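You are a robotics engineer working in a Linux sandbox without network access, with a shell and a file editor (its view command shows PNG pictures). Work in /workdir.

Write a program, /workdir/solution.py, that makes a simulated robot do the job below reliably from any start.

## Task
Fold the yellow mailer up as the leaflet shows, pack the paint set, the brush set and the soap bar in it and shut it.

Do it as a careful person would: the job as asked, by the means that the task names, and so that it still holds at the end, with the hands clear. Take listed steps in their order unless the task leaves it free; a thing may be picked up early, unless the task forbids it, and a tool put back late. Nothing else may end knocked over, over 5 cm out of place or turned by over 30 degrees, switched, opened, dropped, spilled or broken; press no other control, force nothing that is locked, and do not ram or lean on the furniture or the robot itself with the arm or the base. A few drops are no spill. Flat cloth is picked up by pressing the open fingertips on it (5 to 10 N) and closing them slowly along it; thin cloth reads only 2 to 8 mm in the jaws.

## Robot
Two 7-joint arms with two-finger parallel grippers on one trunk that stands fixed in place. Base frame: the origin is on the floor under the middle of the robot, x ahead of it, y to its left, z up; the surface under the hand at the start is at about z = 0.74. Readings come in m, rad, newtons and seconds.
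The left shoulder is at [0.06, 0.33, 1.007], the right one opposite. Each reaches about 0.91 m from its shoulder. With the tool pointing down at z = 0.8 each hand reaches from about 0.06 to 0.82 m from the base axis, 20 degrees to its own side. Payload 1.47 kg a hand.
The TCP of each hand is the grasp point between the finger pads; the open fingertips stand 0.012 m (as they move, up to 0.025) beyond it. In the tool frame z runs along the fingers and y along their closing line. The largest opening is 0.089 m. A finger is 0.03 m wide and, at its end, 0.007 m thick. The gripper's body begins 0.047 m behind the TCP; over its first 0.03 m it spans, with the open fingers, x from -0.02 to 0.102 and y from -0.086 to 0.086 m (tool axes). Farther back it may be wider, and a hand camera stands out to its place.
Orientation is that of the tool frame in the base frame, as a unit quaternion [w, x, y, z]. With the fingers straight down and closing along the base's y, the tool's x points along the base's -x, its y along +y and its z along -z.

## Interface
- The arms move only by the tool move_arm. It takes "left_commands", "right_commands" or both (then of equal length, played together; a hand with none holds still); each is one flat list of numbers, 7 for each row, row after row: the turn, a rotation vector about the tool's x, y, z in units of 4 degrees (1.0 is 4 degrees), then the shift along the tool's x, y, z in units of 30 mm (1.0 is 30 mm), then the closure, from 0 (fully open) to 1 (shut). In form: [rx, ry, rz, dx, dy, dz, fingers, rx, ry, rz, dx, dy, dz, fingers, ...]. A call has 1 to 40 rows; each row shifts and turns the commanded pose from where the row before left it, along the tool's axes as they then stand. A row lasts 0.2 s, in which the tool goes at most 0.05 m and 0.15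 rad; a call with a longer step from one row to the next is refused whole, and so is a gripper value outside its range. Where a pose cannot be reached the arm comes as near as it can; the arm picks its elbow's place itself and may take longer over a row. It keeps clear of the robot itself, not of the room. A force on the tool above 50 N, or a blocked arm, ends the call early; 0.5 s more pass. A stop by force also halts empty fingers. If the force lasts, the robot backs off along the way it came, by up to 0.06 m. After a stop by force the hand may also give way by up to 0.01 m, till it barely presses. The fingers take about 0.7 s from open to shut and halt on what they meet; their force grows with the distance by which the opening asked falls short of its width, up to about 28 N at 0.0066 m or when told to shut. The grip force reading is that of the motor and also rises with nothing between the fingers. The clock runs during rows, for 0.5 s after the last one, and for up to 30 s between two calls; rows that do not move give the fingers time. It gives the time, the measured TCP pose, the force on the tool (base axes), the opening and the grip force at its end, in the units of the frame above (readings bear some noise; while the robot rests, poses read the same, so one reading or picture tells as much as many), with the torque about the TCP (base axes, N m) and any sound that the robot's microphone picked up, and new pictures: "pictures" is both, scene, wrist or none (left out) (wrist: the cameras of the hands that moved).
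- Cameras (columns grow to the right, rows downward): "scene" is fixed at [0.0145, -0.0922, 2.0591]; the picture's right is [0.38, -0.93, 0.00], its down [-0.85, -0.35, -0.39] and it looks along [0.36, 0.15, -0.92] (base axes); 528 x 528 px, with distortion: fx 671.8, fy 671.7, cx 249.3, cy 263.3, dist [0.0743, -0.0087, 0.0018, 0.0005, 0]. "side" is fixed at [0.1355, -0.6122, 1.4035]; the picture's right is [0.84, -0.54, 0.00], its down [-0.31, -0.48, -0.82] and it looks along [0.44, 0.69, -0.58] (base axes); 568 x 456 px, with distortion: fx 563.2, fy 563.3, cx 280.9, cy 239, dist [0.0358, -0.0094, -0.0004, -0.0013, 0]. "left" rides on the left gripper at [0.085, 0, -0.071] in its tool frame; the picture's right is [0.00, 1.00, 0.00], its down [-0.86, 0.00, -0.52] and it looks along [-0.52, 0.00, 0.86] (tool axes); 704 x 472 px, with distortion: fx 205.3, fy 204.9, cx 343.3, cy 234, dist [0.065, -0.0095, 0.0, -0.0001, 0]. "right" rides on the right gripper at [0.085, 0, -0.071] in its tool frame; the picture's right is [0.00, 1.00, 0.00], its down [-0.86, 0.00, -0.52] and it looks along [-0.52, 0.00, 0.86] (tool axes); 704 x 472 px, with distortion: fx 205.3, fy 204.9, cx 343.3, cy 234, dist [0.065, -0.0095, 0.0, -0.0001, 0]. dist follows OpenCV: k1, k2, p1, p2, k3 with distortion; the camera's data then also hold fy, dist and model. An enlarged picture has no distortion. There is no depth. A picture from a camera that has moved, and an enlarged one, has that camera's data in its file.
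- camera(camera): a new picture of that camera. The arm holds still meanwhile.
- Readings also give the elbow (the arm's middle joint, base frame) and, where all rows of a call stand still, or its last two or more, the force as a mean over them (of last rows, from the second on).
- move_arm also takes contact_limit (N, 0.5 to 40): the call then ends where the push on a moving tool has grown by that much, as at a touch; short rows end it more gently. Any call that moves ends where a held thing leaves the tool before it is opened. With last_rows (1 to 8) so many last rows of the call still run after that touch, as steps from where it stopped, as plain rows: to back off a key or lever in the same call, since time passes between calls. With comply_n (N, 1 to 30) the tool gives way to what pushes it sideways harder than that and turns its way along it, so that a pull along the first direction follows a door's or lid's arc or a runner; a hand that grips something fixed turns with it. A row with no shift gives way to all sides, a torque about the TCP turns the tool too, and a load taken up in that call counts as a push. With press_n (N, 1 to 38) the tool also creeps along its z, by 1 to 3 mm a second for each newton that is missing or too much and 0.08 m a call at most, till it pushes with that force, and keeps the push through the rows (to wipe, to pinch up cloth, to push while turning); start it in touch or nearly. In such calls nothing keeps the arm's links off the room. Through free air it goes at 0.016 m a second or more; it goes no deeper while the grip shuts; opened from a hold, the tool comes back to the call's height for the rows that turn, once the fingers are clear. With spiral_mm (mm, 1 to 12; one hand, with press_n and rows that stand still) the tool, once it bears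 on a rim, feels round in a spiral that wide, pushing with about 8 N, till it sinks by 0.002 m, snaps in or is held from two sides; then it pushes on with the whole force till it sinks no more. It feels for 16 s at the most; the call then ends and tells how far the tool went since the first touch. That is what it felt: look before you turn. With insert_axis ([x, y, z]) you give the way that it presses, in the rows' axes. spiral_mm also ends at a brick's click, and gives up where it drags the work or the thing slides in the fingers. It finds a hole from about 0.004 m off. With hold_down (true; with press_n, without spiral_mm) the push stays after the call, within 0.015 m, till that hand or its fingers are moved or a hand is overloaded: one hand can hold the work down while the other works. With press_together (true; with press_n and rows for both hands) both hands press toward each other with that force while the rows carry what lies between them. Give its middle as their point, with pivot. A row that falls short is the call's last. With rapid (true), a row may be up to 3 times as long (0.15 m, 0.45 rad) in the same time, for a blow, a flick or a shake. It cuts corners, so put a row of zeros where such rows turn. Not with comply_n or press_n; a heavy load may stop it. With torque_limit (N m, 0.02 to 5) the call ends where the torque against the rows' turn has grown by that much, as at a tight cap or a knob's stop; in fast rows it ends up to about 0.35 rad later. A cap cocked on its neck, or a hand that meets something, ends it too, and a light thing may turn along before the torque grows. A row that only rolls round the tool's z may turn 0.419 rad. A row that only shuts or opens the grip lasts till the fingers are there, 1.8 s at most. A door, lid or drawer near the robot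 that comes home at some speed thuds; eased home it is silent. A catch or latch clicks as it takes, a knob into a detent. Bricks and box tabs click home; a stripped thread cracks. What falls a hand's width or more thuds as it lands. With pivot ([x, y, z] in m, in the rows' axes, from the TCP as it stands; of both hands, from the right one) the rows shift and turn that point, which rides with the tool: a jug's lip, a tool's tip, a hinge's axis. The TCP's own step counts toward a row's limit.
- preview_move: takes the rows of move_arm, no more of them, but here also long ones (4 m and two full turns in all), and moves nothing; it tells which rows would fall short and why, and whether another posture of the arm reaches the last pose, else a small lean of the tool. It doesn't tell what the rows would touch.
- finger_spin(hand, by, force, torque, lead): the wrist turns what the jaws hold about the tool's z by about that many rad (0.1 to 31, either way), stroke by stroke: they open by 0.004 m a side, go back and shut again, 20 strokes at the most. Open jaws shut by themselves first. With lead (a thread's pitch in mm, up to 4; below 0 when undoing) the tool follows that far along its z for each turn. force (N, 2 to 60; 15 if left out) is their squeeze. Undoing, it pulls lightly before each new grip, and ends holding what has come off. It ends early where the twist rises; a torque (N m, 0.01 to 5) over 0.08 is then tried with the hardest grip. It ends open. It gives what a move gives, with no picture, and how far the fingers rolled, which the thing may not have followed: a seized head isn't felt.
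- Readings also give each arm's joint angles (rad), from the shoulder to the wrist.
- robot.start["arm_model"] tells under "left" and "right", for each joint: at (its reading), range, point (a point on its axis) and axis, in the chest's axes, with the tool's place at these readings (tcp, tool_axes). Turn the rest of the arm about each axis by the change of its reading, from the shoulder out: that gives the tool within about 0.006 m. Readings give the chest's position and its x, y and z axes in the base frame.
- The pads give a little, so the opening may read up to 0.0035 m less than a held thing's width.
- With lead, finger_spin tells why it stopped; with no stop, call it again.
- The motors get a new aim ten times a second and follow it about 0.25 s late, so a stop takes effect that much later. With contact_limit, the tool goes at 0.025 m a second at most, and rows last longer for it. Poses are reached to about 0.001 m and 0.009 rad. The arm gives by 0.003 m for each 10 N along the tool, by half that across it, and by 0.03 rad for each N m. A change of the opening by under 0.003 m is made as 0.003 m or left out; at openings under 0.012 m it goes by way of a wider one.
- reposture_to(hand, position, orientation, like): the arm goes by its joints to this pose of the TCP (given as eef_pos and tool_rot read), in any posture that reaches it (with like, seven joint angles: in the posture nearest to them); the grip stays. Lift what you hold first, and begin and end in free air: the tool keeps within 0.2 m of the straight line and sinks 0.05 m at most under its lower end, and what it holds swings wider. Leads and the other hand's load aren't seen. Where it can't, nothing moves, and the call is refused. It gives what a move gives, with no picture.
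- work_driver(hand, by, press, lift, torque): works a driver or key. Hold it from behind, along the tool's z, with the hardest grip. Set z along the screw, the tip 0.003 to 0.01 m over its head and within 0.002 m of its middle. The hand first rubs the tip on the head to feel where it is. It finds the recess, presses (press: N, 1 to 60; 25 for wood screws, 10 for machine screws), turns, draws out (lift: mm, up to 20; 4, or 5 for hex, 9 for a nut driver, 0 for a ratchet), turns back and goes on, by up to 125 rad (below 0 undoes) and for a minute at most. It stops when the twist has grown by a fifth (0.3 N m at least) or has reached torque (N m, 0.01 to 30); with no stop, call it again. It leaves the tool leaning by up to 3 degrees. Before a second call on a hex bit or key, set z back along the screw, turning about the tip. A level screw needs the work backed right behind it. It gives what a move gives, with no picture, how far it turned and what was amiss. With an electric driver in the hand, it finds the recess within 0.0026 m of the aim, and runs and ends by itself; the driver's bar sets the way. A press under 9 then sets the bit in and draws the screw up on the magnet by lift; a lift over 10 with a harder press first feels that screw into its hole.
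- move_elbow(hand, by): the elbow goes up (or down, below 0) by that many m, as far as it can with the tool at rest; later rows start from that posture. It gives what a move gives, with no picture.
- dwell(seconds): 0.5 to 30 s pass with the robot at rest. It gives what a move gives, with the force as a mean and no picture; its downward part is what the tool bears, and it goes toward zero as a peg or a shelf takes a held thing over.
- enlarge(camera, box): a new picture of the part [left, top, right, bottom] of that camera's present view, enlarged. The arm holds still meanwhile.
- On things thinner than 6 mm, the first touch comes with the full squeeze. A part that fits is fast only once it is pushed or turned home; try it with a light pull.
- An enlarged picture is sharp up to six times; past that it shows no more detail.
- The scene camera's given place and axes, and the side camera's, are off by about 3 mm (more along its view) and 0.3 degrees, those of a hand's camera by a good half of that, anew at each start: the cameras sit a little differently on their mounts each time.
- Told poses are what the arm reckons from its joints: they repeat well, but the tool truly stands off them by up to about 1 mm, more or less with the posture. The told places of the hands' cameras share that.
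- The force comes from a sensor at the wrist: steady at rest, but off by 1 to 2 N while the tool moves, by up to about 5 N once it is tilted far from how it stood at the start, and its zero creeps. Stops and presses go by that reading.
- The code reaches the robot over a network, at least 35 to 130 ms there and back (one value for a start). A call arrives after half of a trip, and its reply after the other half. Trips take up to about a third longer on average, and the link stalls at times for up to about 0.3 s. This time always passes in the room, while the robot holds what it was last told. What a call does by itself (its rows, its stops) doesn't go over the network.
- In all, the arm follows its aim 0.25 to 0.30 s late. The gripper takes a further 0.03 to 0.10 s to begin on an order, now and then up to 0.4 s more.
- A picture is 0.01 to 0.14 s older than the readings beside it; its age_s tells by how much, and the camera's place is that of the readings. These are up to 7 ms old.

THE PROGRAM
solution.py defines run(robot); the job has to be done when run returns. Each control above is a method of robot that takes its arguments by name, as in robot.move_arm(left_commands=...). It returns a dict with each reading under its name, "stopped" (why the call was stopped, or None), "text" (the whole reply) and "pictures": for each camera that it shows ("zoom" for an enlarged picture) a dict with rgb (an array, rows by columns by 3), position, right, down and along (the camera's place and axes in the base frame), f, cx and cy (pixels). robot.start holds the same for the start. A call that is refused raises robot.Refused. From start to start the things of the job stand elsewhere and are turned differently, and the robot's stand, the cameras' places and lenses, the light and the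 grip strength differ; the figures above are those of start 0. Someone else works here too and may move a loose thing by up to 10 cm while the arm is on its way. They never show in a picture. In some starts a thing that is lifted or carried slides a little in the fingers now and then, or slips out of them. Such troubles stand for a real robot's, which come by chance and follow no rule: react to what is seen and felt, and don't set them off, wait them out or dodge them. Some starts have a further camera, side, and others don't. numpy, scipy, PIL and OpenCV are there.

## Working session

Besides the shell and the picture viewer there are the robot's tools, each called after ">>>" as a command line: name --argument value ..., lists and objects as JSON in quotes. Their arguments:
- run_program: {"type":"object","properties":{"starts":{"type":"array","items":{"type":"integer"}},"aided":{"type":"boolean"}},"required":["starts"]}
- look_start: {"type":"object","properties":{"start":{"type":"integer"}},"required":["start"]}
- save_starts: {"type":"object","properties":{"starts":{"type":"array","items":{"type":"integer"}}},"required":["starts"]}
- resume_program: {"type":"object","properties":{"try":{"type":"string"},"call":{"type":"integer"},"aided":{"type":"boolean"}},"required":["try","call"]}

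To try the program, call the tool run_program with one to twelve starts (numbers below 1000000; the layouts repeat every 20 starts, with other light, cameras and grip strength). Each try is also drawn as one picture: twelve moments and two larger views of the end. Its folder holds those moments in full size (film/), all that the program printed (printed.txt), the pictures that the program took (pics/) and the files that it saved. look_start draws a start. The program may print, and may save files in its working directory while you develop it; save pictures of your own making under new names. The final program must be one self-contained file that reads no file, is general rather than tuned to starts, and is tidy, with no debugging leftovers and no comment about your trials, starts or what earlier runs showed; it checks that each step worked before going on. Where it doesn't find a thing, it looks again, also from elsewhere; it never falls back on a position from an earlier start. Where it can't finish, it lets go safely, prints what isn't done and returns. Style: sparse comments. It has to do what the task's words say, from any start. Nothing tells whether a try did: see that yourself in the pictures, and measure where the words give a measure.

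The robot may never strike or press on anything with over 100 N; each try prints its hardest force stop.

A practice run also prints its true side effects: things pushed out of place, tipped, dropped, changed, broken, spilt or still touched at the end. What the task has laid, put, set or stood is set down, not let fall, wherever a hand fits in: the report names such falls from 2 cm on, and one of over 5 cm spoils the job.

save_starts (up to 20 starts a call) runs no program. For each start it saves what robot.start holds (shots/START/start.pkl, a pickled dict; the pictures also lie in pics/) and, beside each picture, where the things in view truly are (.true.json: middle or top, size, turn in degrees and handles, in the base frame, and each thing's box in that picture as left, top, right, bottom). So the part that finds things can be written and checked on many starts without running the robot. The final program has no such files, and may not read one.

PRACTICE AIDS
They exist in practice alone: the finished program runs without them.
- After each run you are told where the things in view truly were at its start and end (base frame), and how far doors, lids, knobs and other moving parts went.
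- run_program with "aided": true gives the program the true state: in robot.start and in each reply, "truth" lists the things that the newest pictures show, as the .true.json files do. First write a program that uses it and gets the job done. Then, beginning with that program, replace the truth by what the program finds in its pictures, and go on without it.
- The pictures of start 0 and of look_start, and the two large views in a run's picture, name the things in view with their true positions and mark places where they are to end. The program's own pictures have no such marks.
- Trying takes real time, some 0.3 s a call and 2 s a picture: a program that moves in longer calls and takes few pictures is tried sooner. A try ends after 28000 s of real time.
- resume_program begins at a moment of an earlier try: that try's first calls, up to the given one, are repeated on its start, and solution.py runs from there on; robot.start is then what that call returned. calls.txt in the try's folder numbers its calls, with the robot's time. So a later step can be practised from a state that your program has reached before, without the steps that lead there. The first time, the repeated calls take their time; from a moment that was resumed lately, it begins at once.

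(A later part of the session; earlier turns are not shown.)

```bash
cd /workdir && cat src/sight.py; cat mk; ls; ls tries | tail -15
```

```text
ITEMS = {"soap bar": (56, 40, 18), "paint set": (92, 52, 18), "brush set": (128, 30, 16)}
CAMERAS = ("scene", "left", "right")


def blank():
    """Each panel's parent and outline on the flat blank; the first edge is its crease."""
    mirrored = lambda points, i, k: [(i * u, k * v) for u, v in points]
    whole = lambda half: mirrored(half[:1], 1, -1) + half + mirrored(half[:0:-1], 1, -1)
    panels = {
        "floor": (None, whole([(-61.5, 93), (61.5, 93)])),
        "front": ("floor", whole([(-61.5, 90.3), (-124.5, 90.3), (-124.5, 11), (-116.5, 8), (-113.5, 1)])),
        "back": ("floor", whole([(61.5, 90.3), (124.5, 90.3)])),
        "lid": ("back", whole([(124.5, 82.7), (244, 82.7)])),
        "tuck": ("lid", whole([(244, 77.2), (281, 77.2), (295, 71.3), (301, 57.2)])),
    }
    ear = [(65, 90.3), (122, 90.3), (120, 122), (106.5, 147), (65, 147)]
    wing = [(128, 82.7), (238, 82.7), (218.5, 135.5), (178, 135.5), (163, 126), (141, 107), (130.5, 92)]
    for hand, k in SIDE.items():
        panels[hand + " front ear"] = "front", mirrored(ear, -1, k)
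        panels[hand + " back ear"] = "back", mirrored(ear, 1, k)
        panels[hand + " outer"] = "floor", mirrored([(-62.8, 93), (62.8, 93), (62.8, 156), (-62.8, 156)], 1, k)
        panels[hand + " top"] = hand + " outer", mirrored([(-60, 156), (60, 156), (60, 163), (-60, 163)], 1, k)
        panels[hand + " inner"] = hand + " top", mirrored([(-58.5, 163), (58.5, 163), (55.5, 225), (-55.5, 225)], 1, k)
        panels[hand + " wing"] = "lid", mirrored(wing, 1, k)
    return {name: (parent, np.array([(u, v, 0) for u, v in outline])) for name, (parent, outline) in panels.items()}


class Mailer:
    """The hinged card as a model: where its rims are, and which of them stand against the background."""

    def __init__(self):
        self.panels = blank()
        self.chart = np.full((1000, 1000), -1, np.int16)
        rims = []
        for i, (_, outline) in enumerate(self.panels.values()):
            cv2.fillPoly(self.chart, [np.rint(outline[:, 1::-1] * 2 + (500, 300)).astype(np.int32)], i)
            for a, b in zip(outline, np.roll(outline, -1, 0)):
                count = int(np.linalg.norm(b - a) / 5) + 1
                rims += [(i, *(a + (b - a) * (j + 0.5) / count + Z * z), *unit(b - a)) for j in range(count) for z in (0, CARD)]
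        rims = np.array(rims)
        self.owner, self.points, self.tangents = rims[:, 0].astype(int), rims[:, 1:4], rims[:, 4:]

    def frames(self, box, folds):
        frames = {None: box}
        for name, (parent, outline) in self.panels.items():
            along, off = unit(outline[1] - outline[0]), outline.mean(0) - outline[0]
            axis = np.cross(off - along * (off @ along), Z)
            frames[name] = frames[parent] @ about(outline[0] + Z * CARD / 2, axis, folds.get(name, 0))
        return list(frames.values())[1:]

    def rims(self, frames):
        R, p = np.array([f.R for f in frames])[self.owner], np.array([f.p for f in frames])[self.owner]
        return np.einsum("nij,nj->ni", R, self.points) + p, np.einsum("nij,nj->ni", R, self.tangents)

    def faces(self, folds):
        """Points spread over the card, in the mailer's frame."""
        cells = self.chart[::56, 24::56]
        return np.vstack([frame @ np.pad(np.argwhere(cells == i) * 28.0 - (150, 238), ((0, 0), (0, 1)))
                          for i, frame in enumerate(self.frames(flat(0, 0, 0), folds))])

    def covers(self, frames, eye, points):
        hit = np.zeros(len(points), bool)
        for i, frame in enumerate(frames):
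            start, ray = frame.inverse() @ eye, (points - eye) @ frame.R
            for z in (0, CARD):
                far = (z - start[2]) / (ray[:, 2] + 1e-9)
                cell = np.clip((start[:2] + ray[:, :2] * far[:, None]) * 2 + (300.5, 500.5), 0, 999).astype(int)
                hit |= (self.chart[cell[:, 0], cell[:, 1]] == i) & (far > 0)
        return hit

    def skyline(self, frames, eye):
        """The rim points on the silhouette, each with its outward direction."""
        points, tangents = self.rims(frames)
        out = np.cross(tangents, points - eye)
        out /= np.linalg.norm(out, axis=1, keepdims=True) + 1e-9
        ahead, behind = (self.covers(frames, eye, points + out * k) for k in (0.9, -0.9))
        chosen = np.flatnonzero(ahead != behind)
        return chosen, np.where(ahead[chosen, None], -out[chosen], out[chosen])


def filled(mask):
    mask = cv2.morphologyEx(mask, cv2.MORPH_CLOSE, np.ones((3, 3)))
    return cv2.drawContours(mask, cv2.findContours(mask, cv2.RETR_EXTERNAL, cv2.CHAIN_APPROX_NONE)[0], -1, 1, -1)


class View:
    """A picture, sorted by colour, with its camera's place."""

    def __init__(self, name, picture):
        self.name, self.picture = name, picture
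        self.drift = np.zeros(6)
        self.rgb = cv2.GaussianBlur(picture["rgb"].astype(np.float32), (0, 0), 0.7) + 8

    def sort(self, cloth):
        """Colours are judged against that of the table."""
        r, g, b = np.log(self.rgb / cloth).astype(np.float32).transpose(2, 0, 1)
        light = (r + g + b) / 3
        glare = self.rgb.min(2) > 250
        self.table = (np.abs(b - r) < 0.17) & (np.abs(g - (r + b) / 2) < 0.07) & (light > -0.85) & ~glare
        self.card = (g - b > 0.5) & (r > g)
        self.marks = {"soap bar": (r - g > 0.4) & (g - b < 0.2), "paint set": b - r > 0.45, "brush set": (g - r > 0.1) & (g - b > 0.3)}
        self.label = (light > 0.05) & (r - b > 0.15) & ~self.card | glare
        printed = (self.label | np.any(list(self.marks.values()), 0)).astype(np.uint8)
        other = (~self.table & ~self.card).astype(np.uint8)
        sharp, blurred = filled(printed), filled(cv2.dilate(printed, np.ones((3, 3))) & other)
        self.things = (sharp, sharp), (sharp, sharp | other), (blurred, blurred | other)
        solid = cv2.morphologyEx(((g - b > 0.85) & (r > g)).astype(np.uint8), cv2.MORPH_OPEN, np.ones((3, 3)))
        _, parts, stats, _ = cv2.connectedComponentsWithStats(solid)
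        solid = (solid > 0) & (stats[parts, 4] > 150)
        contours = cv2.findContours(self.card.astype(np.uint8), cv2.RETR_LIST, cv2.CHAIN_APPROX_NONE)[0]
        at = np.vstack([np.zeros((0, 1, 2), int), *contours])[::2, 0]
        soft = cv2.GaussianBlur(self.card.astype(np.float32), (0, 0), 1.5)
        out = -np.column_stack([cv2.Sobel(soft, -1, *d)[at[:, 1], at[:, 0]] for d in ((1, 0), (0, 1))])
        out /= np.linalg.norm(out, axis=1, keepdims=True) + 1e-9
        good = self.read(solid, at - 2.5 * out) & self.read(self.table, at + 3.5 * out) & self.read(self.table, at + 6 * out)
        self.edges, self.outward = (at + 0.15 * out)[good], out[good]

    @staticmethod
    def read(image, pixels):
        x, y = np.moveaxis(np.rint(pixels).astype(int), -1, 0)
        inside = (x >= 0) & (y >= 0) & (x < image.shape[1]) & (y < image.shape[0])
        return image[y * inside, x * inside] * inside.reshape(inside.shape + (1,) * (image.ndim - 2))

    def pose(self):
        axes = np.column_stack([self.picture[k] for k in ("right", "down", "along")])
        told = Pose((self.picture["position"] - TABLE) * 1e3, axes)
        return told @ Pose(self.drift[:3], Rotation.from_rotvec(np.radians(self.drift[3:])).as_matrix())

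    def project(self, points):
        x, y, z = np.moveaxis(self.pose().inverse() @ points, -1, 0)
        seen = z > np.hypot(x, y) / 2.1
        x, y = (c / np.where(seen, z, np.inf) for c in (x, y))
        k1, k2, p1, p2, _ = self.picture["dist"]
        rr = x * x + y * y
        bulge = 1 + k1 * rr + k2 * rr * rr
        column = self.picture["f"] * (x * bulge + 2 * p1 * x * y + p2 * (rr + 2 * x * x)) + self.picture["cx"]
        row = self.picture["fy"] * (y * bulge + 2 * p2 * x * y + p1 * (rr + 2 * y * y)) + self.picture["cy"]
        return np.where(seen[..., None], np.stack([column, row], -1), -1e4)

    def above(self, image, points):
        return self.read(image, self.project(points))


def grid(middle, reach, pitch):
    """Points of the table top; rows run along x and columns along y."""
    x, y = (np.arange(m - r, m + r, pitch) for m, r in zip(middle, reach))
    return np.stack([*np.meshgrid(x, y, indexing="ij"), np.zeros((len(x), len(y)))], -1)


class Sight:
    def __init__(self):
        self.mailer = Mailer()
        self.cloth = {}
        self.drift = np.zeros(18)
        self.trust = np.diag(1 / vec(3, 3, 6, 0.3, 0.3, 0.3, *[1.6, 1.6, 3, 0.17, 0.17, 0.17] * 2) ** 2)

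    def view(self, name, picture):
        view = View(name, picture)
        if name not in self.cloth:
            r, g, b = (colours := view.above(view.rgb, grid((600, 0), (200, 450), 6)).reshape(-1, 3)).T
            bluish = (b > 0.97 * r) & (g > 1.02 * r) & (g > 50)
            self.cloth[name] = np.median(colours[bluish], 0) if bluish.sum() > 300 else vec(112, 128, 138)
        view.sort(self.cloth[name])
        self.correct([view], self.drift)
        return view

    @staticmethod
    def correct(views, drift):
        for view in views:
            view.drift = drift.reshape(3, 6)[CAMERAS.index(view.name)]

    def fit(self, views, box, folds, loose, scales):
        """Fits place, loose folds and the cameras' mounts to the card's outline.

        Returns the share of the seen outline that the model explains, the result and the normal matrix."""
        names = list(loose)
        first = vec(*self.drift, *box.p[:2], box.heading, *(folds.get(n, 0) for n in names))
        prior = np.diag(1 / vec(*[np.inf] * 18, 150, 150, 40, *loose.values()) ** 2)
        prior[:18, :18] = self.trust
        state = first.copy()
        shape = lambda s: (flat(*s[18:21]), {**folds, **dict(zip(names, s[21:]))})
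        nudges = np.eye(len(state)) * 0.05
        for scale in scales:
            frames = self.mailer.frames(*shape(state))
            points = self.mailer.rims(frames)[0]
            shifts = [self.mailer.rims(self.mailer.frames(*shape(state + d)))[0] - points for d in nudges[18:]]
            normal, pull, misses = prior.copy(), prior @ (first - state), [np.zeros(0)]
            for view in views:
                self.correct([view], state[:18])
                camera = view.pose()
                chosen, out = self.mailer.skyline(frames, camera.p)
                at = view.project(points[chosen])
                across = view.project(points[chosen] + out) - at
                along = view.project(points[chosen] + np.cross(out, points[chosen] - camera.p) / 400) - at
                facing = along[:, ::-1] * (1, -1) / (np.linalg.norm(along, axis=1, keepdims=True) + 1e-9)
                zoom = (facing * across).sum(1)
                facing, zoom = facing * np.sign(zoom)[:, None], np.abs(zoom)
                seen = np.flatnonzero((zoom > 0.05) & (zoom < 20))
                if not len(seen) or not len(view.edges):
                    continue
                weight = (6 + 2 * scale) * np.median(zoom[seen])
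                j = seen[cKDTree(np.c_[at, facing * weight][seen]).query(np.c_[view.edges, view.outward * weight])[1]]
                miss = ((view.edges - at[j]) * facing[j]).sum(1) / zoom[j]
                apart = np.maximum(np.abs(miss), np.linalg.norm(view.edges - at[j], axis=1) / zoom[j] - 5)
                slopes = np.zeros((len(j), len(state)))
                slopes[:, 18:] = np.column_stack([(s[chosen[j]] * out[j]).sum(1) for s in shifts]) / 0.05
                k = 6 * CAMERAS.index(view.name)
                slopes[:, k:k + 3] = -out[j] @ camera.R
                slopes[:, k + 3:k + 6] = -np.radians(np.cross(points[chosen[j]] - camera.p, out[j]) @ camera.R)
                noise = np.hypot(0.6, 0.4 / zoom[j])
                share = 1 / (1 + (apart / (scale * noise)) ** 2) ** 2 / (scale * noise) ** 2 / np.maximum(zoom[j], 0.5) / 25
                normal += (slopes.T * share) @ slopes
                pull += (slopes.T * share) @ miss
                misses.append(apart / noise)
            state = state + np.linalg.solve(normal, pull)
        misses = np.concatenate(misses)
        return (misses < 3).sum() / (len(misses) + 10), shape(state), state[:18], normal

    def follow(self, views, box, options, loose):
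        """The mailer's place and folds, given where it last stood and the sets of folds it may have; None if nothing fits."""
        loose = {name: loose.get(name, 2) for name in self.mailer.panels if name != "floor"}
        best = (0,)
        for places in (lambda folds: [box] if box else [], lambda folds: self.guesses(views, folds)):
            for folds in options:
                for place in places(folds):
                    share, found, drift, normal = self.fit(views, place, folds, loose, (16, 8, 5, 3, 2, 1.5, 1.5))
                    faces = found[0] @ self.mailer.faces(found[1])
                    score = share - np.mean([view.above(view.table, faces) for view in views])
                    self.correct(views, self.drift)
                    best = max(best, (score, found, drift, normal), key=lambda fit: fit[0])
            self.share = best[0]
            if best[0] > 0.72:
                break
        if best[0] < 0.6:
            return None
        _, found, self.drift, normal = best
        self.trust = np.linalg.inv(np.linalg.inv(normal)[:18, :18])
        self.correct(views, self.drift)
        return found

    def guesses(self, views, folds):
        """The places at which the mailer would best cover the largest yellow patch."""
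        points = grid((550, 0), (420, 600), 6)
        votes = sum(v.above(v.card, points).astype(int) - v.above(v.table, points) for v in views)
        count, _, stats, middles = cv2.connectedComponentsWithStats((votes > 0).astype(np.uint8))
        if count < 2:
            return []
        column, row = middles[1 + stats[1:, 4].argmax()].astype(int)
        places = grid(points[row, column, :2], (150, 150), 15).reshape(-1, 3)
        marks = self.mailer.faces(folds)
        best = []
        for heading in range(-180, 180, 12):
            spread = places[:, None] + flat(0, 0, heading) @ marks
            score = sum(v.above(v.card.astype(np.int8) - v.table, spread).sum(1) for v in views)
            best.append((score.max(), *places[score.argmax(), :2], heading))
        return [flat(*place[1:]) for place in sorted(best)[-4:]]

    @staticmethod
    def item(views, name, around=(600, 0), reach=(450, 750), floor=0):
        """An item's place, from the patch that its bottom and its printed top both cover in a picture."""
        length, width, height = ITEMS[name]
        points, best = grid(around, reach, 1.5), (9, None)
        for view in views:
            low, high = (view.project(points + Z * z) for z in (floor, floor + height))
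            label, marked = view.read(view.label, high), view.read(view.marks[name], high) | view.read(view.marks[name], low)
            for top, whole in view.things:
                patch = cv2.morphologyEx(view.read(whole, low) & view.read(top, high), cv2.MORPH_OPEN, np.ones((3, 3)))
                _, parts, stats, _ = cv2.connectedComponentsWithStats(patch)
                share = lambda mask: np.bincount(parts[mask], minlength=len(stats)) / np.maximum(stats[:, 4], 1)
                area = stats[:, 4] * 1.5 ** 2 / (length * width)
                for i in np.flatnonzero((area > 0.55) & (area < 1.5) & (share(marked) > 0.04) & (share(label) > 0.3)):
                    middle, sides, angle = cv2.minAreaRect(points[parts == i][:, :2].astype(np.float32))
                    misfit = np.abs(np.sort(sides) + 1.5 - (width, length)).max()
                    place = flat(*middle, angle + 90 * (sides[0] < sides[1]))
                    ring = place @ [((length / 2 + 25) * cos(a), (width / 2 + 25) * sin(a), floor) for a in range(0, 360, 15)]
                    if misfit < best[0] and view.above(view.table | view.card, ring).mean() > 0.35:
                        best = misfit, place
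        return best[1]

    @staticmethod
    def front_edge(views):
        points = grid((400, 0), (300, 450), 2)
        bare = np.any([v.above(v.table, points) for v in views], 0)
        covered = np.any([v.above(v.card, points) for v in views], 0)
        share = bare.sum(1) / np.maximum((bare | ~covered).sum(1), 1)
        rise = np.convolve(share, np.repeat([1, -1], 12), "valid")
        return points[rise.argmax() + 12, 0, 0] if rise.max() > 4 else None
#!/bin/bash
cd /workdir; cat src/core.py src/fold.py src/sight.py src/job.py src/main.py src/dev.py - > solution.py; python3 -m py_compile solution.py
__pycache__
dev
mk
pics
runs
shots
solution.py
src
start0
state_ears.pklls: cannot access 'tries': No such file or directory
```

```bash
cd /workdir && ls runs | tail -15; dev/log 057:5 | tail -50
```

```text
052_start9
053_start18
054_start18
055_start18
056_start18
057_start1
057_start10
057_start11
057_start14
057_start15
057_start16
057_start3
057_start4
057_start5
057_start7
#### runs/057_start5
== 0 ('survey', ()) #0 t0 31:50
 #2 reposture left [ 0.1 -0.3 -0.5  2.3  0.4  1.4  1.1]
  look #6 0.92 [527.2 -75.2   2.5] err [2.2 0.8 0.5]  
== 1 ('raise_front', ()) #6 t15 32:09
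 #13 t33 l [539.5 379.1  42. ] e[ 19.4 -30.9   3. ] a0.9 F[-0.1 -0.1 -0.1] g36.3 stopped in row 7 (left hand): the held thing left the tool; the commanded pose is now the measured one
raise front: stopped in row 7 (left hand): the held thing left the tool; the commanded pose is now the measured one
  MISHAP #13 l [539.5 379.1  42. ] g36.3 F[-0.1 -0.1 -0.1] [ 0.2  0.3 -0.3  2.2  0.1  0.7 -0.2] r [ 400.4 -370.1  265.2] g88.9 F[-0.9 -0.1  0.3] [ 0.2 -0.4 -0.6  2.3  0.4  1.4  1.1]
   truly  soap bar [602. 294.  27.] paint set [626. 279.   9.] brush set [ 714. -300.    8.]
  look #23 0.93 [527.4 -75.1   2.5] err [2.4 0.9 0.5]  
raise front: the soap bar couldn't be picked up
  MISHAP #93 l [400.2 370.5 264.6] g88.4 F[0.1 0.5 0.2] [-0.  -0.3 -0.4  2.3  0.4  1.4  1. ] r [ 400.2 -369.6  264.3] g88.9 F[-0.4 -0.4 -0.2] [ 0.2 -0.3 -0.6  2.3  0.4  1.4  1.1]
   truly  soap bar [602. 294.  27.] paint set [626. 279.   9.] brush set [ 714. -300.    8.]
  look #101 0.93 [527.5 -75.    2.5] err [2.5 1.  0.5]  
raise front: the soap bar couldn't be picked up
  MISHAP #171 l [400.5 372.2 264.4] g88.9 F[0.1 0.5 0.2] [-0.  -0.3 -0.4  2.2  0.4  1.4  1. ] r [ 401.7 -370.   263.1] g88.9 F[-1.1 -0.6 -0.7] [ 0.2 -0.3 -0.6  2.3  0.4  1.4  1.1]
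   truly  soap bar [602. 294.  27.] paint set [626. 279.   9.] brush set [ 714. -300.    8.]
  look #179 0.93 [527.5 -74.8   2.5] err [2.5 1.2 0.5]  
raise front: the soap bar couldn't be picked up
  MISHAP #249 l [400.1 372.  264.5] g88.9 F[-0.3  0.5  0.2] [-0.1 -0.3 -0.4  2.2  0.4  1.5  1. ] r [ 399.3 -370.3  264.9] g88.9 F[-0.6 -0.6 -0.5] [ 0.2 -0.4 -0.6  2.3  0.4  1.4  1.1]
   truly  soap bar [602. 294.  27.] paint set [626. 279.   9.] brush set [ 714. -300.    8.]
  look #257 0.95 [527.6 -75.    2.5] err [2.6 1.  0.5]  
raise front: the soap bar couldn't be picked up
  MISHAP #327 l [400.1 371.4 264.5] g88.9 F[0.  0.7 0.2] [-0.1 -0.3 -0.4  2.3  0.4  1.4  1. ] r [ 399.5 -370.9  264.9] g88.9 F[-0.4  0.2 -0.6] [ 0.2 -0.3 -0.6  2.3  0.4  1.4  1.1]
   truly  soap bar [602. 294.  27.] paint set [626. 279.   9.] brush set [ 714. -300.    8.]
Not done raise the front wall 332
```

```bash
cd /workdir && dev/log 057:1 | sed -n 1,200p | grep -n -B12 -A22 "#207"; cat dev/show.py
```

```text
29-== 2 ('raise_back', ()) #131 t271 37:22
30- #147 reposture left [ 0.1 -0.3 -0.5  2.3  0.4  1.4  1.1]
31-  look #150 0.97 [412.5  -7.4  -0.7] err [1.5 0.6 0.3]  
32-== 3 ('fold_ears', ('left',)) #150 t342 39:53
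33-  look #154 0.96 [412.5  -7.9  -0.7] err [1.5 0.1 0.3]  back:78 front:79
34- #171 reposture right [ 0.1 -0.3 -0.5  2.3  0.4  1.4  1.1]
35-  look #174 0.96 [521.9  -0.8  -0. ] err [ 1.9  0.2 -0. ]  lfe:82
36-== 4 ('fold_ears', ('right',)) #174 t391 41:29
37-  look #178 0.91 [521.5  -0.4  -0. ] err [ 1.5  0.6 -0. ]  back:72 front:80/83 lbe:85 lfe:82
38-  look #197 0.98 [522.3  -0.1  -0.2] err [ 2.3 -0.1 -0.2]  lfe:82 rbe:84 rfe:83
39-== 5 ('roll_side', ('right',)) #197 t434 43:00
40-  look #201 0.91 [522.1   0.1  -0.1] err [ 2.1  0.1 -0.1]  back:72 front:80/84 lbe:85 lfe:82 rbe:84 rfe:83
41: #207 t451 l [457.9  40.9  49. ] e[ 2.4 -2.2 15.2] a2.9 F[-0.3  0.2 -0.4] g2.8 stopped in row 8 (left hand): the force on the tool passed its limit at 50 N (the readings are from after the 
42-roll side: stopped in row 8 (left hand): the force on the tool passed its limit at 50 N (the readings are from after the stop); the commanded pose is now the measured one
43:  MISHAP #207 l [457.9  40.9  49. ] g2.8 F[-0.3  0.2 -0.4] [0.4 0.2 0.2 2.3 0.1 0.4 2.1] r [ 399.7 -370.2  265.4] g88.8 F[-0.9 -0.5 -0.9] [ 0.1 -0.3 -0.5  2.3  0.4  1.4  1.1]
44-   truly back:69 front:83 lbe:85 lfe:81 rbe:83 rfe:82 soap bar [406. 406.   9.] paint set [546. 410.   9.] brush set [ 522. -411.    8.]
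45-  look #218 0.95 [526.9  -7.2  -0.3] err [ 1.9 -0.2 -0.3]  lfe:81 rbe:83/86 rfe:82 ro:10
46-  look #222 0.90 [526.5  -6.7  -0.3] err [ 1.5  0.3 -0.3]  back:69 front:80/85 lbe:85 lfe:81 rbe:83/86 rfe:82
47-  look #234 0.82 [521.1   0.4  -0.1] err [ 2.1  0.4 -0.1]  back:68 front:80/84 lbe:85 lfe:81 rbe:82/86 rfe:82
48- #242 r q [-1.45  1.4   1.31  2.2  -0.68  0.82 -2.9 ]
49-   low #252 r [ -5.6 -83.2   8.6] g32.8 F[-0.1 -0.5  2.6]
50-   pinched #253 r [ -6.1 -89.7   9.7] g9.2 F[1.7 2.5 1.9]
51- #254 SOUND heard: click, click
52-   swept #254 r [ -6.  -93.3   4.3] g14.4 F[0.  1.3 0.1]
53-   swept #255 r [ -6.6 -92.1   4.9] g14.4 F[-0.3  1.4 -0.5]
54-   seated #262 r [ -3.9 -86.7  65. ] g0.0 F[-6.5 -4.5 26. ]
55- #267 reposture right [ 0.1 -0.3 -0.5  2.3  0.4  1.4  1.1]
56-  look #270 0.98 [525.2  -0.2  -0.4] err [ 2.2 -0.2 -0.4]  lfe:81 ri:86/90 rt:93/90
57-== 6 ('roll_side', ('left',)) #270 t560 46:13
58-  look #274 0.95 [525.2  -1.   -0.4] err [ 2.2 -1.  -0.4]  lfe:81 ri:86/90 rt:93/90
59-  look #286 0.90 [522.1   1.    0.4] err [ 2.1 -1.   0.4]  lfe:81 ri:86/90 rt:93/90
60- #294 l q [-1.46  1.4   1.31  2.2  -0.69  0.82 -2.9 ]
61-   low #298 l [-6.1 82.7  8.7] g32.8 F[-0.2  0.   2.4]
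62-   pinched #299 l [-5.9 90.9  9.8] g9.6 F[0.5 2.2 2.3]
63- #300 SOUND heard: click, click
64-   swept #300 l [-6.4 92.8  4.4] g13.6 F[-0.4 -1.1  0.1]
65-   swept #301 l [-6.  92.4  4.2] g13.6 F[ 0.1 -0.7  0.2]
--
89- #399 l q [ 1.42  0.26 -0.59  2.53 -2.09  0.84  2.92]
90- #399 r q [ 1.43  0.25 -0.63  2.54 -2.17  0.82  2.95]
91- #401 l q [ 1.42  0.26 -0.59  2.53 -2.09  0.84  2.92]
92- #401 r q [ 1.43  0.25 -0.63  2.54 -2.17  0.82  2.95]
93- #404 reposture left [ 0.1 -0.3 -0.5  2.3  0.4  1.4  1.1]
94- #406 reposture right [ 0.1 -0.3 -0.5  2.3  0.4  1.4  1.1]
95-  look #409 0.95 [528.  -1.   1.] err [2. 0. 0.]  li:86/90 lw:84 lt:93 ri:86/90 rw:84/88 rt:93/90
96-== 11 ('shut_lid', ()) #409 t848 52:37
97-  look #413 0.97 [528.1  -1.2   0.8] err [ 2.1 -0.2 -0.2]  lw:84 lid:30 ri:86/90 rw:84/88 rt:93/90
98-   tuck #428 l [-28.6  48.2 105.8] g40.4 F[-2.8  0.1  2.3]
99-   shut #430 l [-57.1  48.2  57.4] g66.0 F[-0.9  0.3  3.3]
100-  look #438 0.96 [529.8   0.3   0.7] err [ 1.8  0.3 -0.3]  li:86/90 lt:95/90 ri:86/90 rt:95/90
101:== done 438 mishaps ['#207 stopped in row 8 (left hand): the force on the too']
import sys,glob
from PIL import Image
# show.py RUNNO [pattern] [cols] [size] : montage of a run's pictures -> /tmp/a.png
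a=sys.argv[1].split(':'); d=sorted(glob.glob(f'/workdir/runs/{int(a[0]):03d}_'+('start'+a[1] if a[1:] else '*')))
fs=[]
for x in d:
  for p in (sys.argv[2] if len(sys.argv)>2 else '*zoom').split(','): fs+=sorted(glob.glob(f'{x}/pics/{p}.png'))
c=int(sys.argv[3]) if len(sys.argv)>3 else 3; S=int(sys.argv[4]) if len(sys.argv)>4 else 440
if len(sys.argv)>5: fs=eval('fs['+sys.argv[5]+']')
ims=[Image.open(f).convert('RGB') for f in fs]
ims=[i.resize((S,int(S*i.height/i.width)),Image.LANCZOS) for i in ims]; H=max(i.height for i in ims)
W=Image.new('RGB',(S*min(c,len(ims)),H*((len(ims)+c-1)//c)))
for k,i in enumerate(ims): W.paste(i,(k%c*S,k//c*H))
W.save('/tmp/a.png'); print([f.split('/')[-1][:-4] for f in fs])
```

```bash
cd /workdir && ls runs/057_start5/pics | grep png | head -30 | tr '\n' ' '; grep -h "held thing left" runs/05*/log.txt | grep -v "^ #" | wc -l; for d in runs/05[0-9]_*; do grep -H -A1 "MISHAP" $d/log.txt | cut -c1-260; done | grep -v "^--" | head -80
```

```text
000_left.png 000_right.png 000_scene.png 000_side.png 006_scene.png 007_left.png 008_right.png 011_left.png 018_scene.png 019_left.png 020_right.png 026_scene.png 027_left.png 028_right.png 031_left.png 033_scene.png 034_left.png 035_right.png 037_scene.png 038_left.png 042_scene.png 043_right.png 047_left.png 049_scene.png 050_left.png 051_right.png 053_scene.png 054_left.png 058_scene.png 059_right.png 13
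runs/052_start12/log.txt:  MISHAP #95 l [577.9 168.5  87.2] g49.6 F[ 2.3  0.3 -1.9] [-0.2  1.1 -0.   1.4  1.3  1.9 -0.5] r [400.7 -41.2 207.4] g2.9 F[-0.8  0.  -0.4] [-1.4 -0.1  2.   2.   0.2  1.3  2.1]
runs/052_start12/log.txt-   truly front:70 soap bar [628. 465.   9.] paint set [507. 473.   9.] brush set [ 519. -410.    8.]
runs/052_start13/log.txt:  MISHAP #124 l [532.5 172.   82.5] g50.3 F[-0.3  0.2  0. ] [-0.3  1.   0.   1.6  1.2  1.9 -0.6] r [356.3 -40.2 208.3] g3.0 F[ 0.5  0.3 -0.3] [-0.6 -0.2  1.2  2.1  0.3  1.3  2.1]
runs/052_start13/log.txt-   truly front:70 soap bar [595. 381.   9.] paint set [495. 432.   9.] brush set [ 524. -411.    8.]
runs/052_start18/log.txt:  MISHAP #175 l [522.8  93.7  45.8] g26.8 F[ 0.5 -0.4  6.7] [ 0.4  0.4  0.1  2.  -0.1  0.7  2.1] r [514.3 -88.5  82.6] g32.4 F[-0.1  0.4  0.1] [-0.6  0.7  1.2  2.  -0.8  1.1 -2.1]
runs/052_start18/log.txt-   truly lbe:84 lfe:81 ri:69 ro:51 rt:41 soap bar [651. 383.   9.] paint set [390. 465.   9.] brush set [ 524. -410.    8.]
runs/052_start18/log.txt:  MISHAP #191 l [516.1  47.5  81.4] g29.6 F[-0.2  0.1 -0.4] [0.4 0.3 0.1 2.  0.2 0.7 1.9] r [ 400.6 -370.6  264.3] g88.8 F[-0.7  0.3 -0.7] [-2.6  0.5  2.3  2.3  0.2  1.4  1.2]
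runs/052_start18/log.txt-   truly back:78 front:80 lbe:81 lfe:77 rfe:82 ri:69 soap bar [651. 383.   9.] paint set [390. 465.   9.] brush set [ 524. -410.    8.]
runs/052_start18/log.txt:  MISHAP #206 l [515.9  46.8  82.2] g29.6 F[-0.1 -0.1  0.1] [0.5 0.3 0.  2.  0.2 0.7 1.9] r [ 400.  -370.2  265.3] g88.8 F[-0.8  0.3 -0.8] [ 0.1 -0.3 -0.5  2.3  0.4  1.4  1.1]
runs/052_start18/log.txt-   truly back:78 front:80 lbe:81 lfe:77 rfe:82 ri:69 soap bar [651. 383.   9.] paint set [390. 465.   9.] brush set [ 524. -410.    8.]
runs/052_start18/log.txt:  MISHAP #244 l [524.3  92.6  41.7] g28.1 F[-0.2  1.1  4.3] [ 0.6  0.4 -0.1  2.   0.1  0.7  2. ] r [518.4 -90.6  85.5] g56.0 F[ 0.  -0.4 -5.3] [-0.5  0.7  1.1  2.  -0.7  1.  -2.2]
runs/052_start18/log.txt-   truly front:80 lbe:41 lfe:44 lo:-3 ri:112 ro:83 rt:7 soap bar [651. 383.   9.] paint set [390. 465.   9.] brush set [ 524. -410.    8.]
runs/052_start18/log.txt:  MISHAP #257 l [400.6 369.5 265.2] g88.8 F[ 0.3 -0.2  0.1] [ 0.3 -0.4 -0.7  2.3  0.3  1.4  1.1] r [ 399.6 -369.7  264.5] g86.8 F[-1.2  0.1 -0.7] [ 0.1 -0.3 -0.5  2.3  0.4  1.4  1.1]
runs/052_start18/log.txt-   truly lbe:66 lfe:65 rbe:83 rfe:82 ri:71 ro:51 rt:17 soap bar [651. 383.   9.] paint set [390. 465.   9.] brush set [ 524. -410.    8.]
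runs/052_start19/log.txt:  MISHAP #348 l [400.  369.3 262.2] g87.3 F[-0.4  0.1 -0.1] [-0.3 -0.3 -0.2  2.3  0.5  1.5  1. ] r [ 399.6 -369.9  264.9] g88.8 F[ 0.2 -0.2 -0.1] [ 0.  -0.3 -0.4  2.3  0.4  1.4  1. ]
runs/052_start19/log.txt-   truly li:86 lt:93 soap bar [512. -43.  12.] paint set [523. 511.   9.] brush set [ 522. -411.    8.]
runs/052_start19/log.txt:  MISHAP #378 l [400.2 368.6 261.9] g87.6 F[-0.4  0.   0. ] [-0.3 -0.3 -0.2  2.3  0.5  1.5  1. ] r [ 399.7 -369.5  265. ] g88.8 F[ 0.2 -0.5 -0.4] [ 0.  -0.3 -0.5  2.3  0.4  1.4  1.1]
runs/052_start19/log.txt-   truly li:86 lt:93 soap bar [512. -43.  12.] paint set [523. 511.   9.] brush set [ 522. -411.    8.]
runs/052_start19/log.txt:  MISHAP #436 l [400.6 371.  263. ] g86.4 F[-0.3  0.4  0.3] [-0.3 -0.3 -0.2  2.2  0.5  1.5  1. ] r [ 399.9 -369.5  265. ] g88.8 F[ 0.3 -0.8  0. ] [ 0.  -0.3 -0.4  2.3  0.4  1.4  1.1]
runs/052_start19/log.txt-   truly li:86 lt:93 soap bar [512. -43.  12.] paint set [523. 511.   9.] brush set [ 522. -411.    8.]
runs/052_start19/log.txt:  MISHAP #494 l [399.9 370.1 265.2] g88.5 F[-0.2  0.2  0. ] [-0.3 -0.3 -0.2  2.2  0.5  1.5  1. ] r [ 399.9 -369.5  265. ] g88.8 F[ 0.4 -0.8  0.1] [ 0.  -0.3 -0.4  2.3  0.4  1.4  1.1]
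runs/052_start19/log.txt-   truly li:86 lt:93 soap bar [512. -43.  12.] paint set [523. 511.   9.] brush set [ 522. -411.    8.]
runs/052_start8/log.txt:  MISHAP #12 l [521.7 389.7  41.6] g36.4 F[-0.5  0.1  0. ] [ 0.   0.2 -0.2  2.2  0.1  0.7  0.1] r [ 399.8 -369.3  264.9] g88.8 F[0.3 0.6 0.2] [ 0.2 -0.3 -0.6  2.3  0.4  1.4  1.1]
runs/052_start8/log.txt-   truly  soap bar [525. 371.   9.] paint set [732. 356.   9.] brush set [ 573. -369.    8.]
runs/052_start8/log.txt:  MISHAP #245 l [400.5 369.8 265.3] g88.8 F[-0.1 -0.3 -0.1] [ 0.  -0.3 -0.5  2.3  0.4  1.4  1.1] r [458.  -53.4 125.8] g0.0 F[ 0.1 -0.7 -0.1] [ 0.8  0.5  0.1  1.6 -0.5  1.5  2.6]
runs/052_start8/log.txt-   truly lfe:81 soap bar [522. 410.   9.] paint set [520. 504.   9.] brush set [ 522. -408.    8.]
runs/052_start8/log.txt:  MISHAP #345 l [400.7 368.8 265.6] g88.8 F[ 0.1 -0.3 -0.2] [-0.3 -0.3 -0.2  2.2  0.5  1.5  1. ] r [ 398.8 -369.4  264.5] g88.8 F[-0.2  0.4  0.5] [ 0.4 -0.4 -0.8  2.3  0.3  1.4  1.2]
runs/052_start8/log.txt-   truly li:86 lt:93 soap bar [514. -44.  12.] paint set [520. 504.   9.] brush set [ 522. -408.    8.]
runs/052_start8/log.txt:  MISHAP #375 l [401.1 368.9 265.8] g88.8 F[-0.1 -0.5  0. ] [-0.3 -0.3 -0.2  2.2  0.5  1.5  1. ] r [ 398.8 -369.3  265. ] g88.8 F[-0.2  0.4  0.6] [ 0.4 -0.4 -0.8  2.3  0.3  1.4  1.2]
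runs/052_start8/log.txt-   truly li:86 lt:93 soap bar [514. -44.  12.] paint set [520. 504.   9.] brush set [ 522. -408.    8.]
runs/052_start8/log.txt:  MISHAP #405 l [401.6 367.8 265.6] g86.8 F[-0.1 -0.3 -0.1] [-0.3 -0.3 -0.2  2.2  0.5  1.5  1. ] r [ 399.2 -369.1  264.8] g88.8 F[-0.1  0.7  0.7] [ 0.4 -0.4 -0.8  2.3  0.3  1.4  1.2]
runs/052_start8/log.txt-   truly li:86 lt:93 soap bar [514. -44.  12.] paint set [520. 504.   9.] brush set [ 522. -408.    8.]
runs/052_start8/log.txt:  MISHAP #455 l [401.9 368.2 266.2] g88.8 F[-0.1 -0.6 -0.1] [-0.3 -0.3 -0.2  2.2  0.5  1.5  1. ] r [ 399.6 -369.2  265.1] g88.8 F[-0.4  0.7  1. ] [ 0.4 -0.4 -0.8  2.3  0.3  1.4  1.2]
runs/052_start8/log.txt-   truly li:86 lt:93 soap bar [514. -44.  12.] paint set [520. 504.   9.] brush set [ 522. -408.    8.]
runs/052_start8/log.txt:  MISHAP #485 l [399.7 369.8 264.9] g88.3 F[-0.1 -0.4 -0.2] [-0.3 -0.3 -0.2  2.2  0.5  1.5  1. ] r [ 399.8 -368.6  265. ] g88.8 F[-0.3  0.8  1.1] [ 0.4 -0.4 -0.8  2.3  0.3  1.4  1.2]
runs/052_start8/log.txt-   truly li:86 lt:93 soap bar [514. -44.  12.] paint set [520. 504.   9.] brush set [ 522. -408.    8.]
runs/052_start9/log.txt:  MISHAP #288 l [524.9  92.5  46.5] g29.2 F[-0.1 -0.2  8. ] [ 0.5  0.4 -0.1  2.   0.   0.7  2. ] r [515.9 -89.5  82.7] g31.6 F[ 1.  -0.4 -0.4] [-0.6  0.7  1.2  2.  -0.8  1.1 -2.1]
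runs/052_start9/log.txt-   truly lbe:81 lfe:80 ri:101 rt:79 soap bar [519. 511.   9.] paint set [522. 411.   9.] brush set [ 580. -431.    8.]
runs/052_start9/log.txt:  MISHAP #301 l [400.7 370.  265.5] g88.7 F[-0.5 -0.5  0.2] [ 0.2 -0.4 -0.6  2.3  0.4  1.4  1.1] r [ 400.  -370.5  265.1] g88.7 F[ 0.5  0.1 -0.6] [ 0.1 -0.3 -0.5  2.3  0.4  1.4  1.1]
runs/052_start9/log.txt-   truly lbe:81 lfe:79 ri:100 rt:79 soap bar [519. 511.   9.] paint set [522. 411.   9.] brush set [ 580. -431.    8.]
runs/052_start9/log.txt:  MISHAP #309 l [400.7 370.1 265.5] g88.7 F[-0.1 -0.4  0. ] [ 0.2 -0.4 -0.6  2.3  0.4  1.4  1.1] r [ 400.2 -370.6  265.1] g88.7 F[ 0.5  0.  -0.6] [ 0.1 -0.3 -0.5  2.3  0.4  1.4  1.1]
runs/052_start9/log.txt-   truly lbe:81 lfe:79 ri:100 rt:79 soap bar [519. 511.   9.] paint set [522. 411.   9.] brush set [ 580. -431.    8.]
runs/052_start9/log.txt:  MISHAP #317 l [400.7 370.1 265.5] g88.7 F[-0.3 -0.4 -0.1] [ 0.2 -0.4 -0.6  2.3  0.4  1.4  1.1] r [ 400.2 -370.6  265.1] g88.7 F[ 0.5  0.2 -0.6] [ 0.1 -0.3 -0.5  2.3  0.4  1.4  1.1]
runs/052_start9/log.txt-   truly lbe:81 lfe:79 ri:100 rt:79 soap bar [519. 511.   9.] paint set [522. 411.   9.] brush set [ 580. -431.    8.]
runs/052_start9/log.txt:  MISHAP #325 l [400.7 370.1 265.5] g88.7 F[-0.4 -0.3  0. ] [ 0.2 -0.4 -0.6  2.3  0.4  1.4  1.1] r [ 400.2 -370.6  265.1] g88.7 F[ 0.4  0.  -0.5] [ 0.1 -0.3 -0.5  2.3  0.4  1.4  1.1]
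runs/052_start9/log.txt-   truly lbe:81 lfe:79 ri:100 rt:79 soap bar [519. 511.   9.] paint set [522. 411.   9.] brush set [ 580. -431.    8.]
runs/057_start1/log.txt:  MISHAP #207 l [457.9  40.9  49. ] g2.8 F[-0.3  0.2 -0.4] [0.4 0.2 0.2 2.3 0.1 0.4 2.1] r [ 399.7 -370.2  265.4] g88.8 F[-0.9 -0.5 -0.9] [ 0.1 -0.3 -0.5  2.3  0.4  1.4  1.1]
runs/057_start1/log.txt-   truly back:69 front:83 lbe:85 lfe:81 rbe:83 rfe:82 soap bar [406. 406.   9.] paint set [546. 410.   9.] brush set [ 522. -411.    8.]
runs/057_start14/log.txt:  MISHAP #278 l [503.9 217.8  44.3] g37.3 F[-0.4  0.1  0.1] [ 0.2  0.2  0.1  2.3 -0.   0.6 -2.9] r [ 399.9 -369.8  265.3] g88.8 F[-0.1 -0.3  0.3] [-0.  -0.3 -0.4  2.3  0.4  1.4  1.1]
runs/057_start14/log.txt-   truly li:86 lt:93 soap bar [503. 219.   9.] paint set [521. 505.   9.] brush set [ 518. -411.    8.]
runs/057_start14/log.txt:  MISHAP #298 l [504.2 237.6  44.6] g35.9 F[-0.2  0.1 -0.2] [ 0.2  0.2  0.   2.3 -0.   0.6 -1.4] r [ 399.9 -369.8  265.3] g88.8 F[ 0.1 -0.1 -0.1] [-0.  -0.3 -0.4  2.3  0.4  1.4  1.1]
runs/057_start14/log.txt-   truly li:86 lt:93 soap bar [503. 240.   9.] paint set [521. 505.   9.] brush set [ 518. -411.    8.]
runs/057_start16/log.txt:  MISHAP #248 l [502.  246.3  45.1] g37.6 F[-0.6  0.2  0.1] [ 0.3  0.2 -0.1  2.3  0.   0.6 -0.8] r [ 400.1 -370.3  264.7] g88.7 F[-0.3 -0.2 -0.2] [ 0.  -0.3 -0.4  2.3  0.4  1.4  1.1]
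runs/057_start16/log.txt-   truly li:86 lt:93 ri:87 soap bar [503. 248.   9.] paint set [407. 384.   9.] brush set [ 522. -410.    8.]
runs/057_start16/log.txt:  MISHAP #265 l [501.9 291.4  42. ] g36.5 F[-0.6  0.2  0.2] [ 0.2  0.2 -0.1  2.3  0.   0.6 -0.7] r [ 400.1 -370.3  264.7] g88.7 F[-0.3 -0.5 -0.2] [ 0.  -0.3 -0.4  2.3  0.4  1.4  1.1]
runs/057_start16/log.txt-   truly li:86 lt:93 soap bar [502. 290.   9.] paint set [407. 384.   9.] brush set [ 522. -410.    8.]
runs/057_start4/log.txt:  MISHAP #12 l [449.1 344.5  42.2] g47.5 F[ 0.  -0.3 -0.1] [ 0.2  0.  -0.2  2.5  0.   0.6  0.7] r [ 400.1 -370.6  264.6] g88.7 F[ 0.4 -0.3  0.4] [-0.2 -0.3 -0.3  2.2  0.5  1.5  1. ]
runs/057_start4/log.txt-   truly  soap bar [559. 423.   9.] paint set [449. 292.   9.] brush set [ 511. -328.    8.]
runs/057_start4/log.txt:  MISHAP #302 l [495.4 320.   43.8] g47.5 F[-0.2  0.2  0.3] [ 0.1  0.2 -0.1  2.4  0.   0.6  1.3] r [ 400.5 -369.5  265. ] g88.7 F[ 0.1 -0.6 -0.7] [-0.  -0.3 -0.4  2.3  0.4  1.4  1. ]
runs/057_start4/log.txt-   truly li:86 lt:93 soap bar [515. -43.  12.] paint set [487. 377.   9.] brush set [ 520. -409.    8.]
runs/057_start5/log.txt:  MISHAP #13 l [539.5 379.1  42. ] g36.3 F[-0.1 -0.1 -0.1] [ 0.2  0.3 -0.3  2.2  0.1  0.7 -0.2] r [ 400.4 -370.1  265.2] g88.9 F[-0.9 -0.1  0.3] [ 0.2 -0.4 -0.6  2.3  0.4  1.4  1.1]
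runs/057_start5/log.txt-   truly  soap bar [602. 294.  27.] paint set [626. 279.   9.] brush set [ 714. -300.    8.]
runs/057_start5/log.txt:  MISHAP #93 l [400.2 370.5 264.6] g88.4 F[0.1 0.5 0.2] [-0.  -0.3 -0.4  2.3  0.4  1.4  1. ] r [ 400.2 -369.6  264.3] g88.9 F[-0.4 -0.4 -0.2] [ 0.2 -0.3 -0.6  2.3  0.4  1.4  1.1]
runs/057_start5/log.txt-   truly  soap bar [602. 294.  27.] paint set [626. 279.   9.] brush set [ 714. -300.    8.]
runs/057_start5/log.txt:  MISHAP #171 l [400.5 372.2 264.4] g88.9 F[0.1 0.5 0.2] [-0.  -0.3 -0.4  2.2  0.4  1.4  1. ] r [ 401.7 -370.   263.1] g88.9 F[-1.1 -0.6 -0.7] [ 0.2 -0.3 -0.6  2.3  0.4  1.4  1.1]
runs/057_start5/log.txt-   truly  soap bar [602. 294.  27.] paint set [626. 279.   9.] brush set [ 714. -300.    8.]
runs/057_start5/log.txt:  MISHAP #249 l [400.1 372.  264.5] g88.9 F[-0.3  0.5  0.2] [-0.1 -0.3 -0.4  2.2  0.4  1.5  1. ] r [ 399.3 -370.3  264.9] g88.9 F[-0.6 -0.6 -0.5] [ 0.2 -0.4 -0.6  2.3  0.4  1.4  1.1]
runs/057_start5/log.txt-   truly  soap bar [602. 294.  27.] paint set [626. 279.   9.] brush set [ 714. -300.    8.]
runs/057_start5/log.txt:  MISHAP #327 l [400.1 371.4 264.5] g88.9 F[0.  0.7 0.2] [-0.1 -0.3 -0.4  2.3  0.4  1.4  1. ] r [ 399.5 -370.9  264.9] g88.9 F[-0.4  0.2 -0.6] [ 0.2 -0.3 -0.6  2.3  0.4  1.4  1.1]
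runs/057_start5/log.txt-   truly  soap bar [602. 294.  27.] paint set [626. 279.   9.] brush set [ 714. -300.    8.]grep: runs/050_start18/log.txt: No such file or directory
grep: runs/050_start6/log.txt: No such file or directory
grep: runs/050_start9/log.txt: No such file or directory
```

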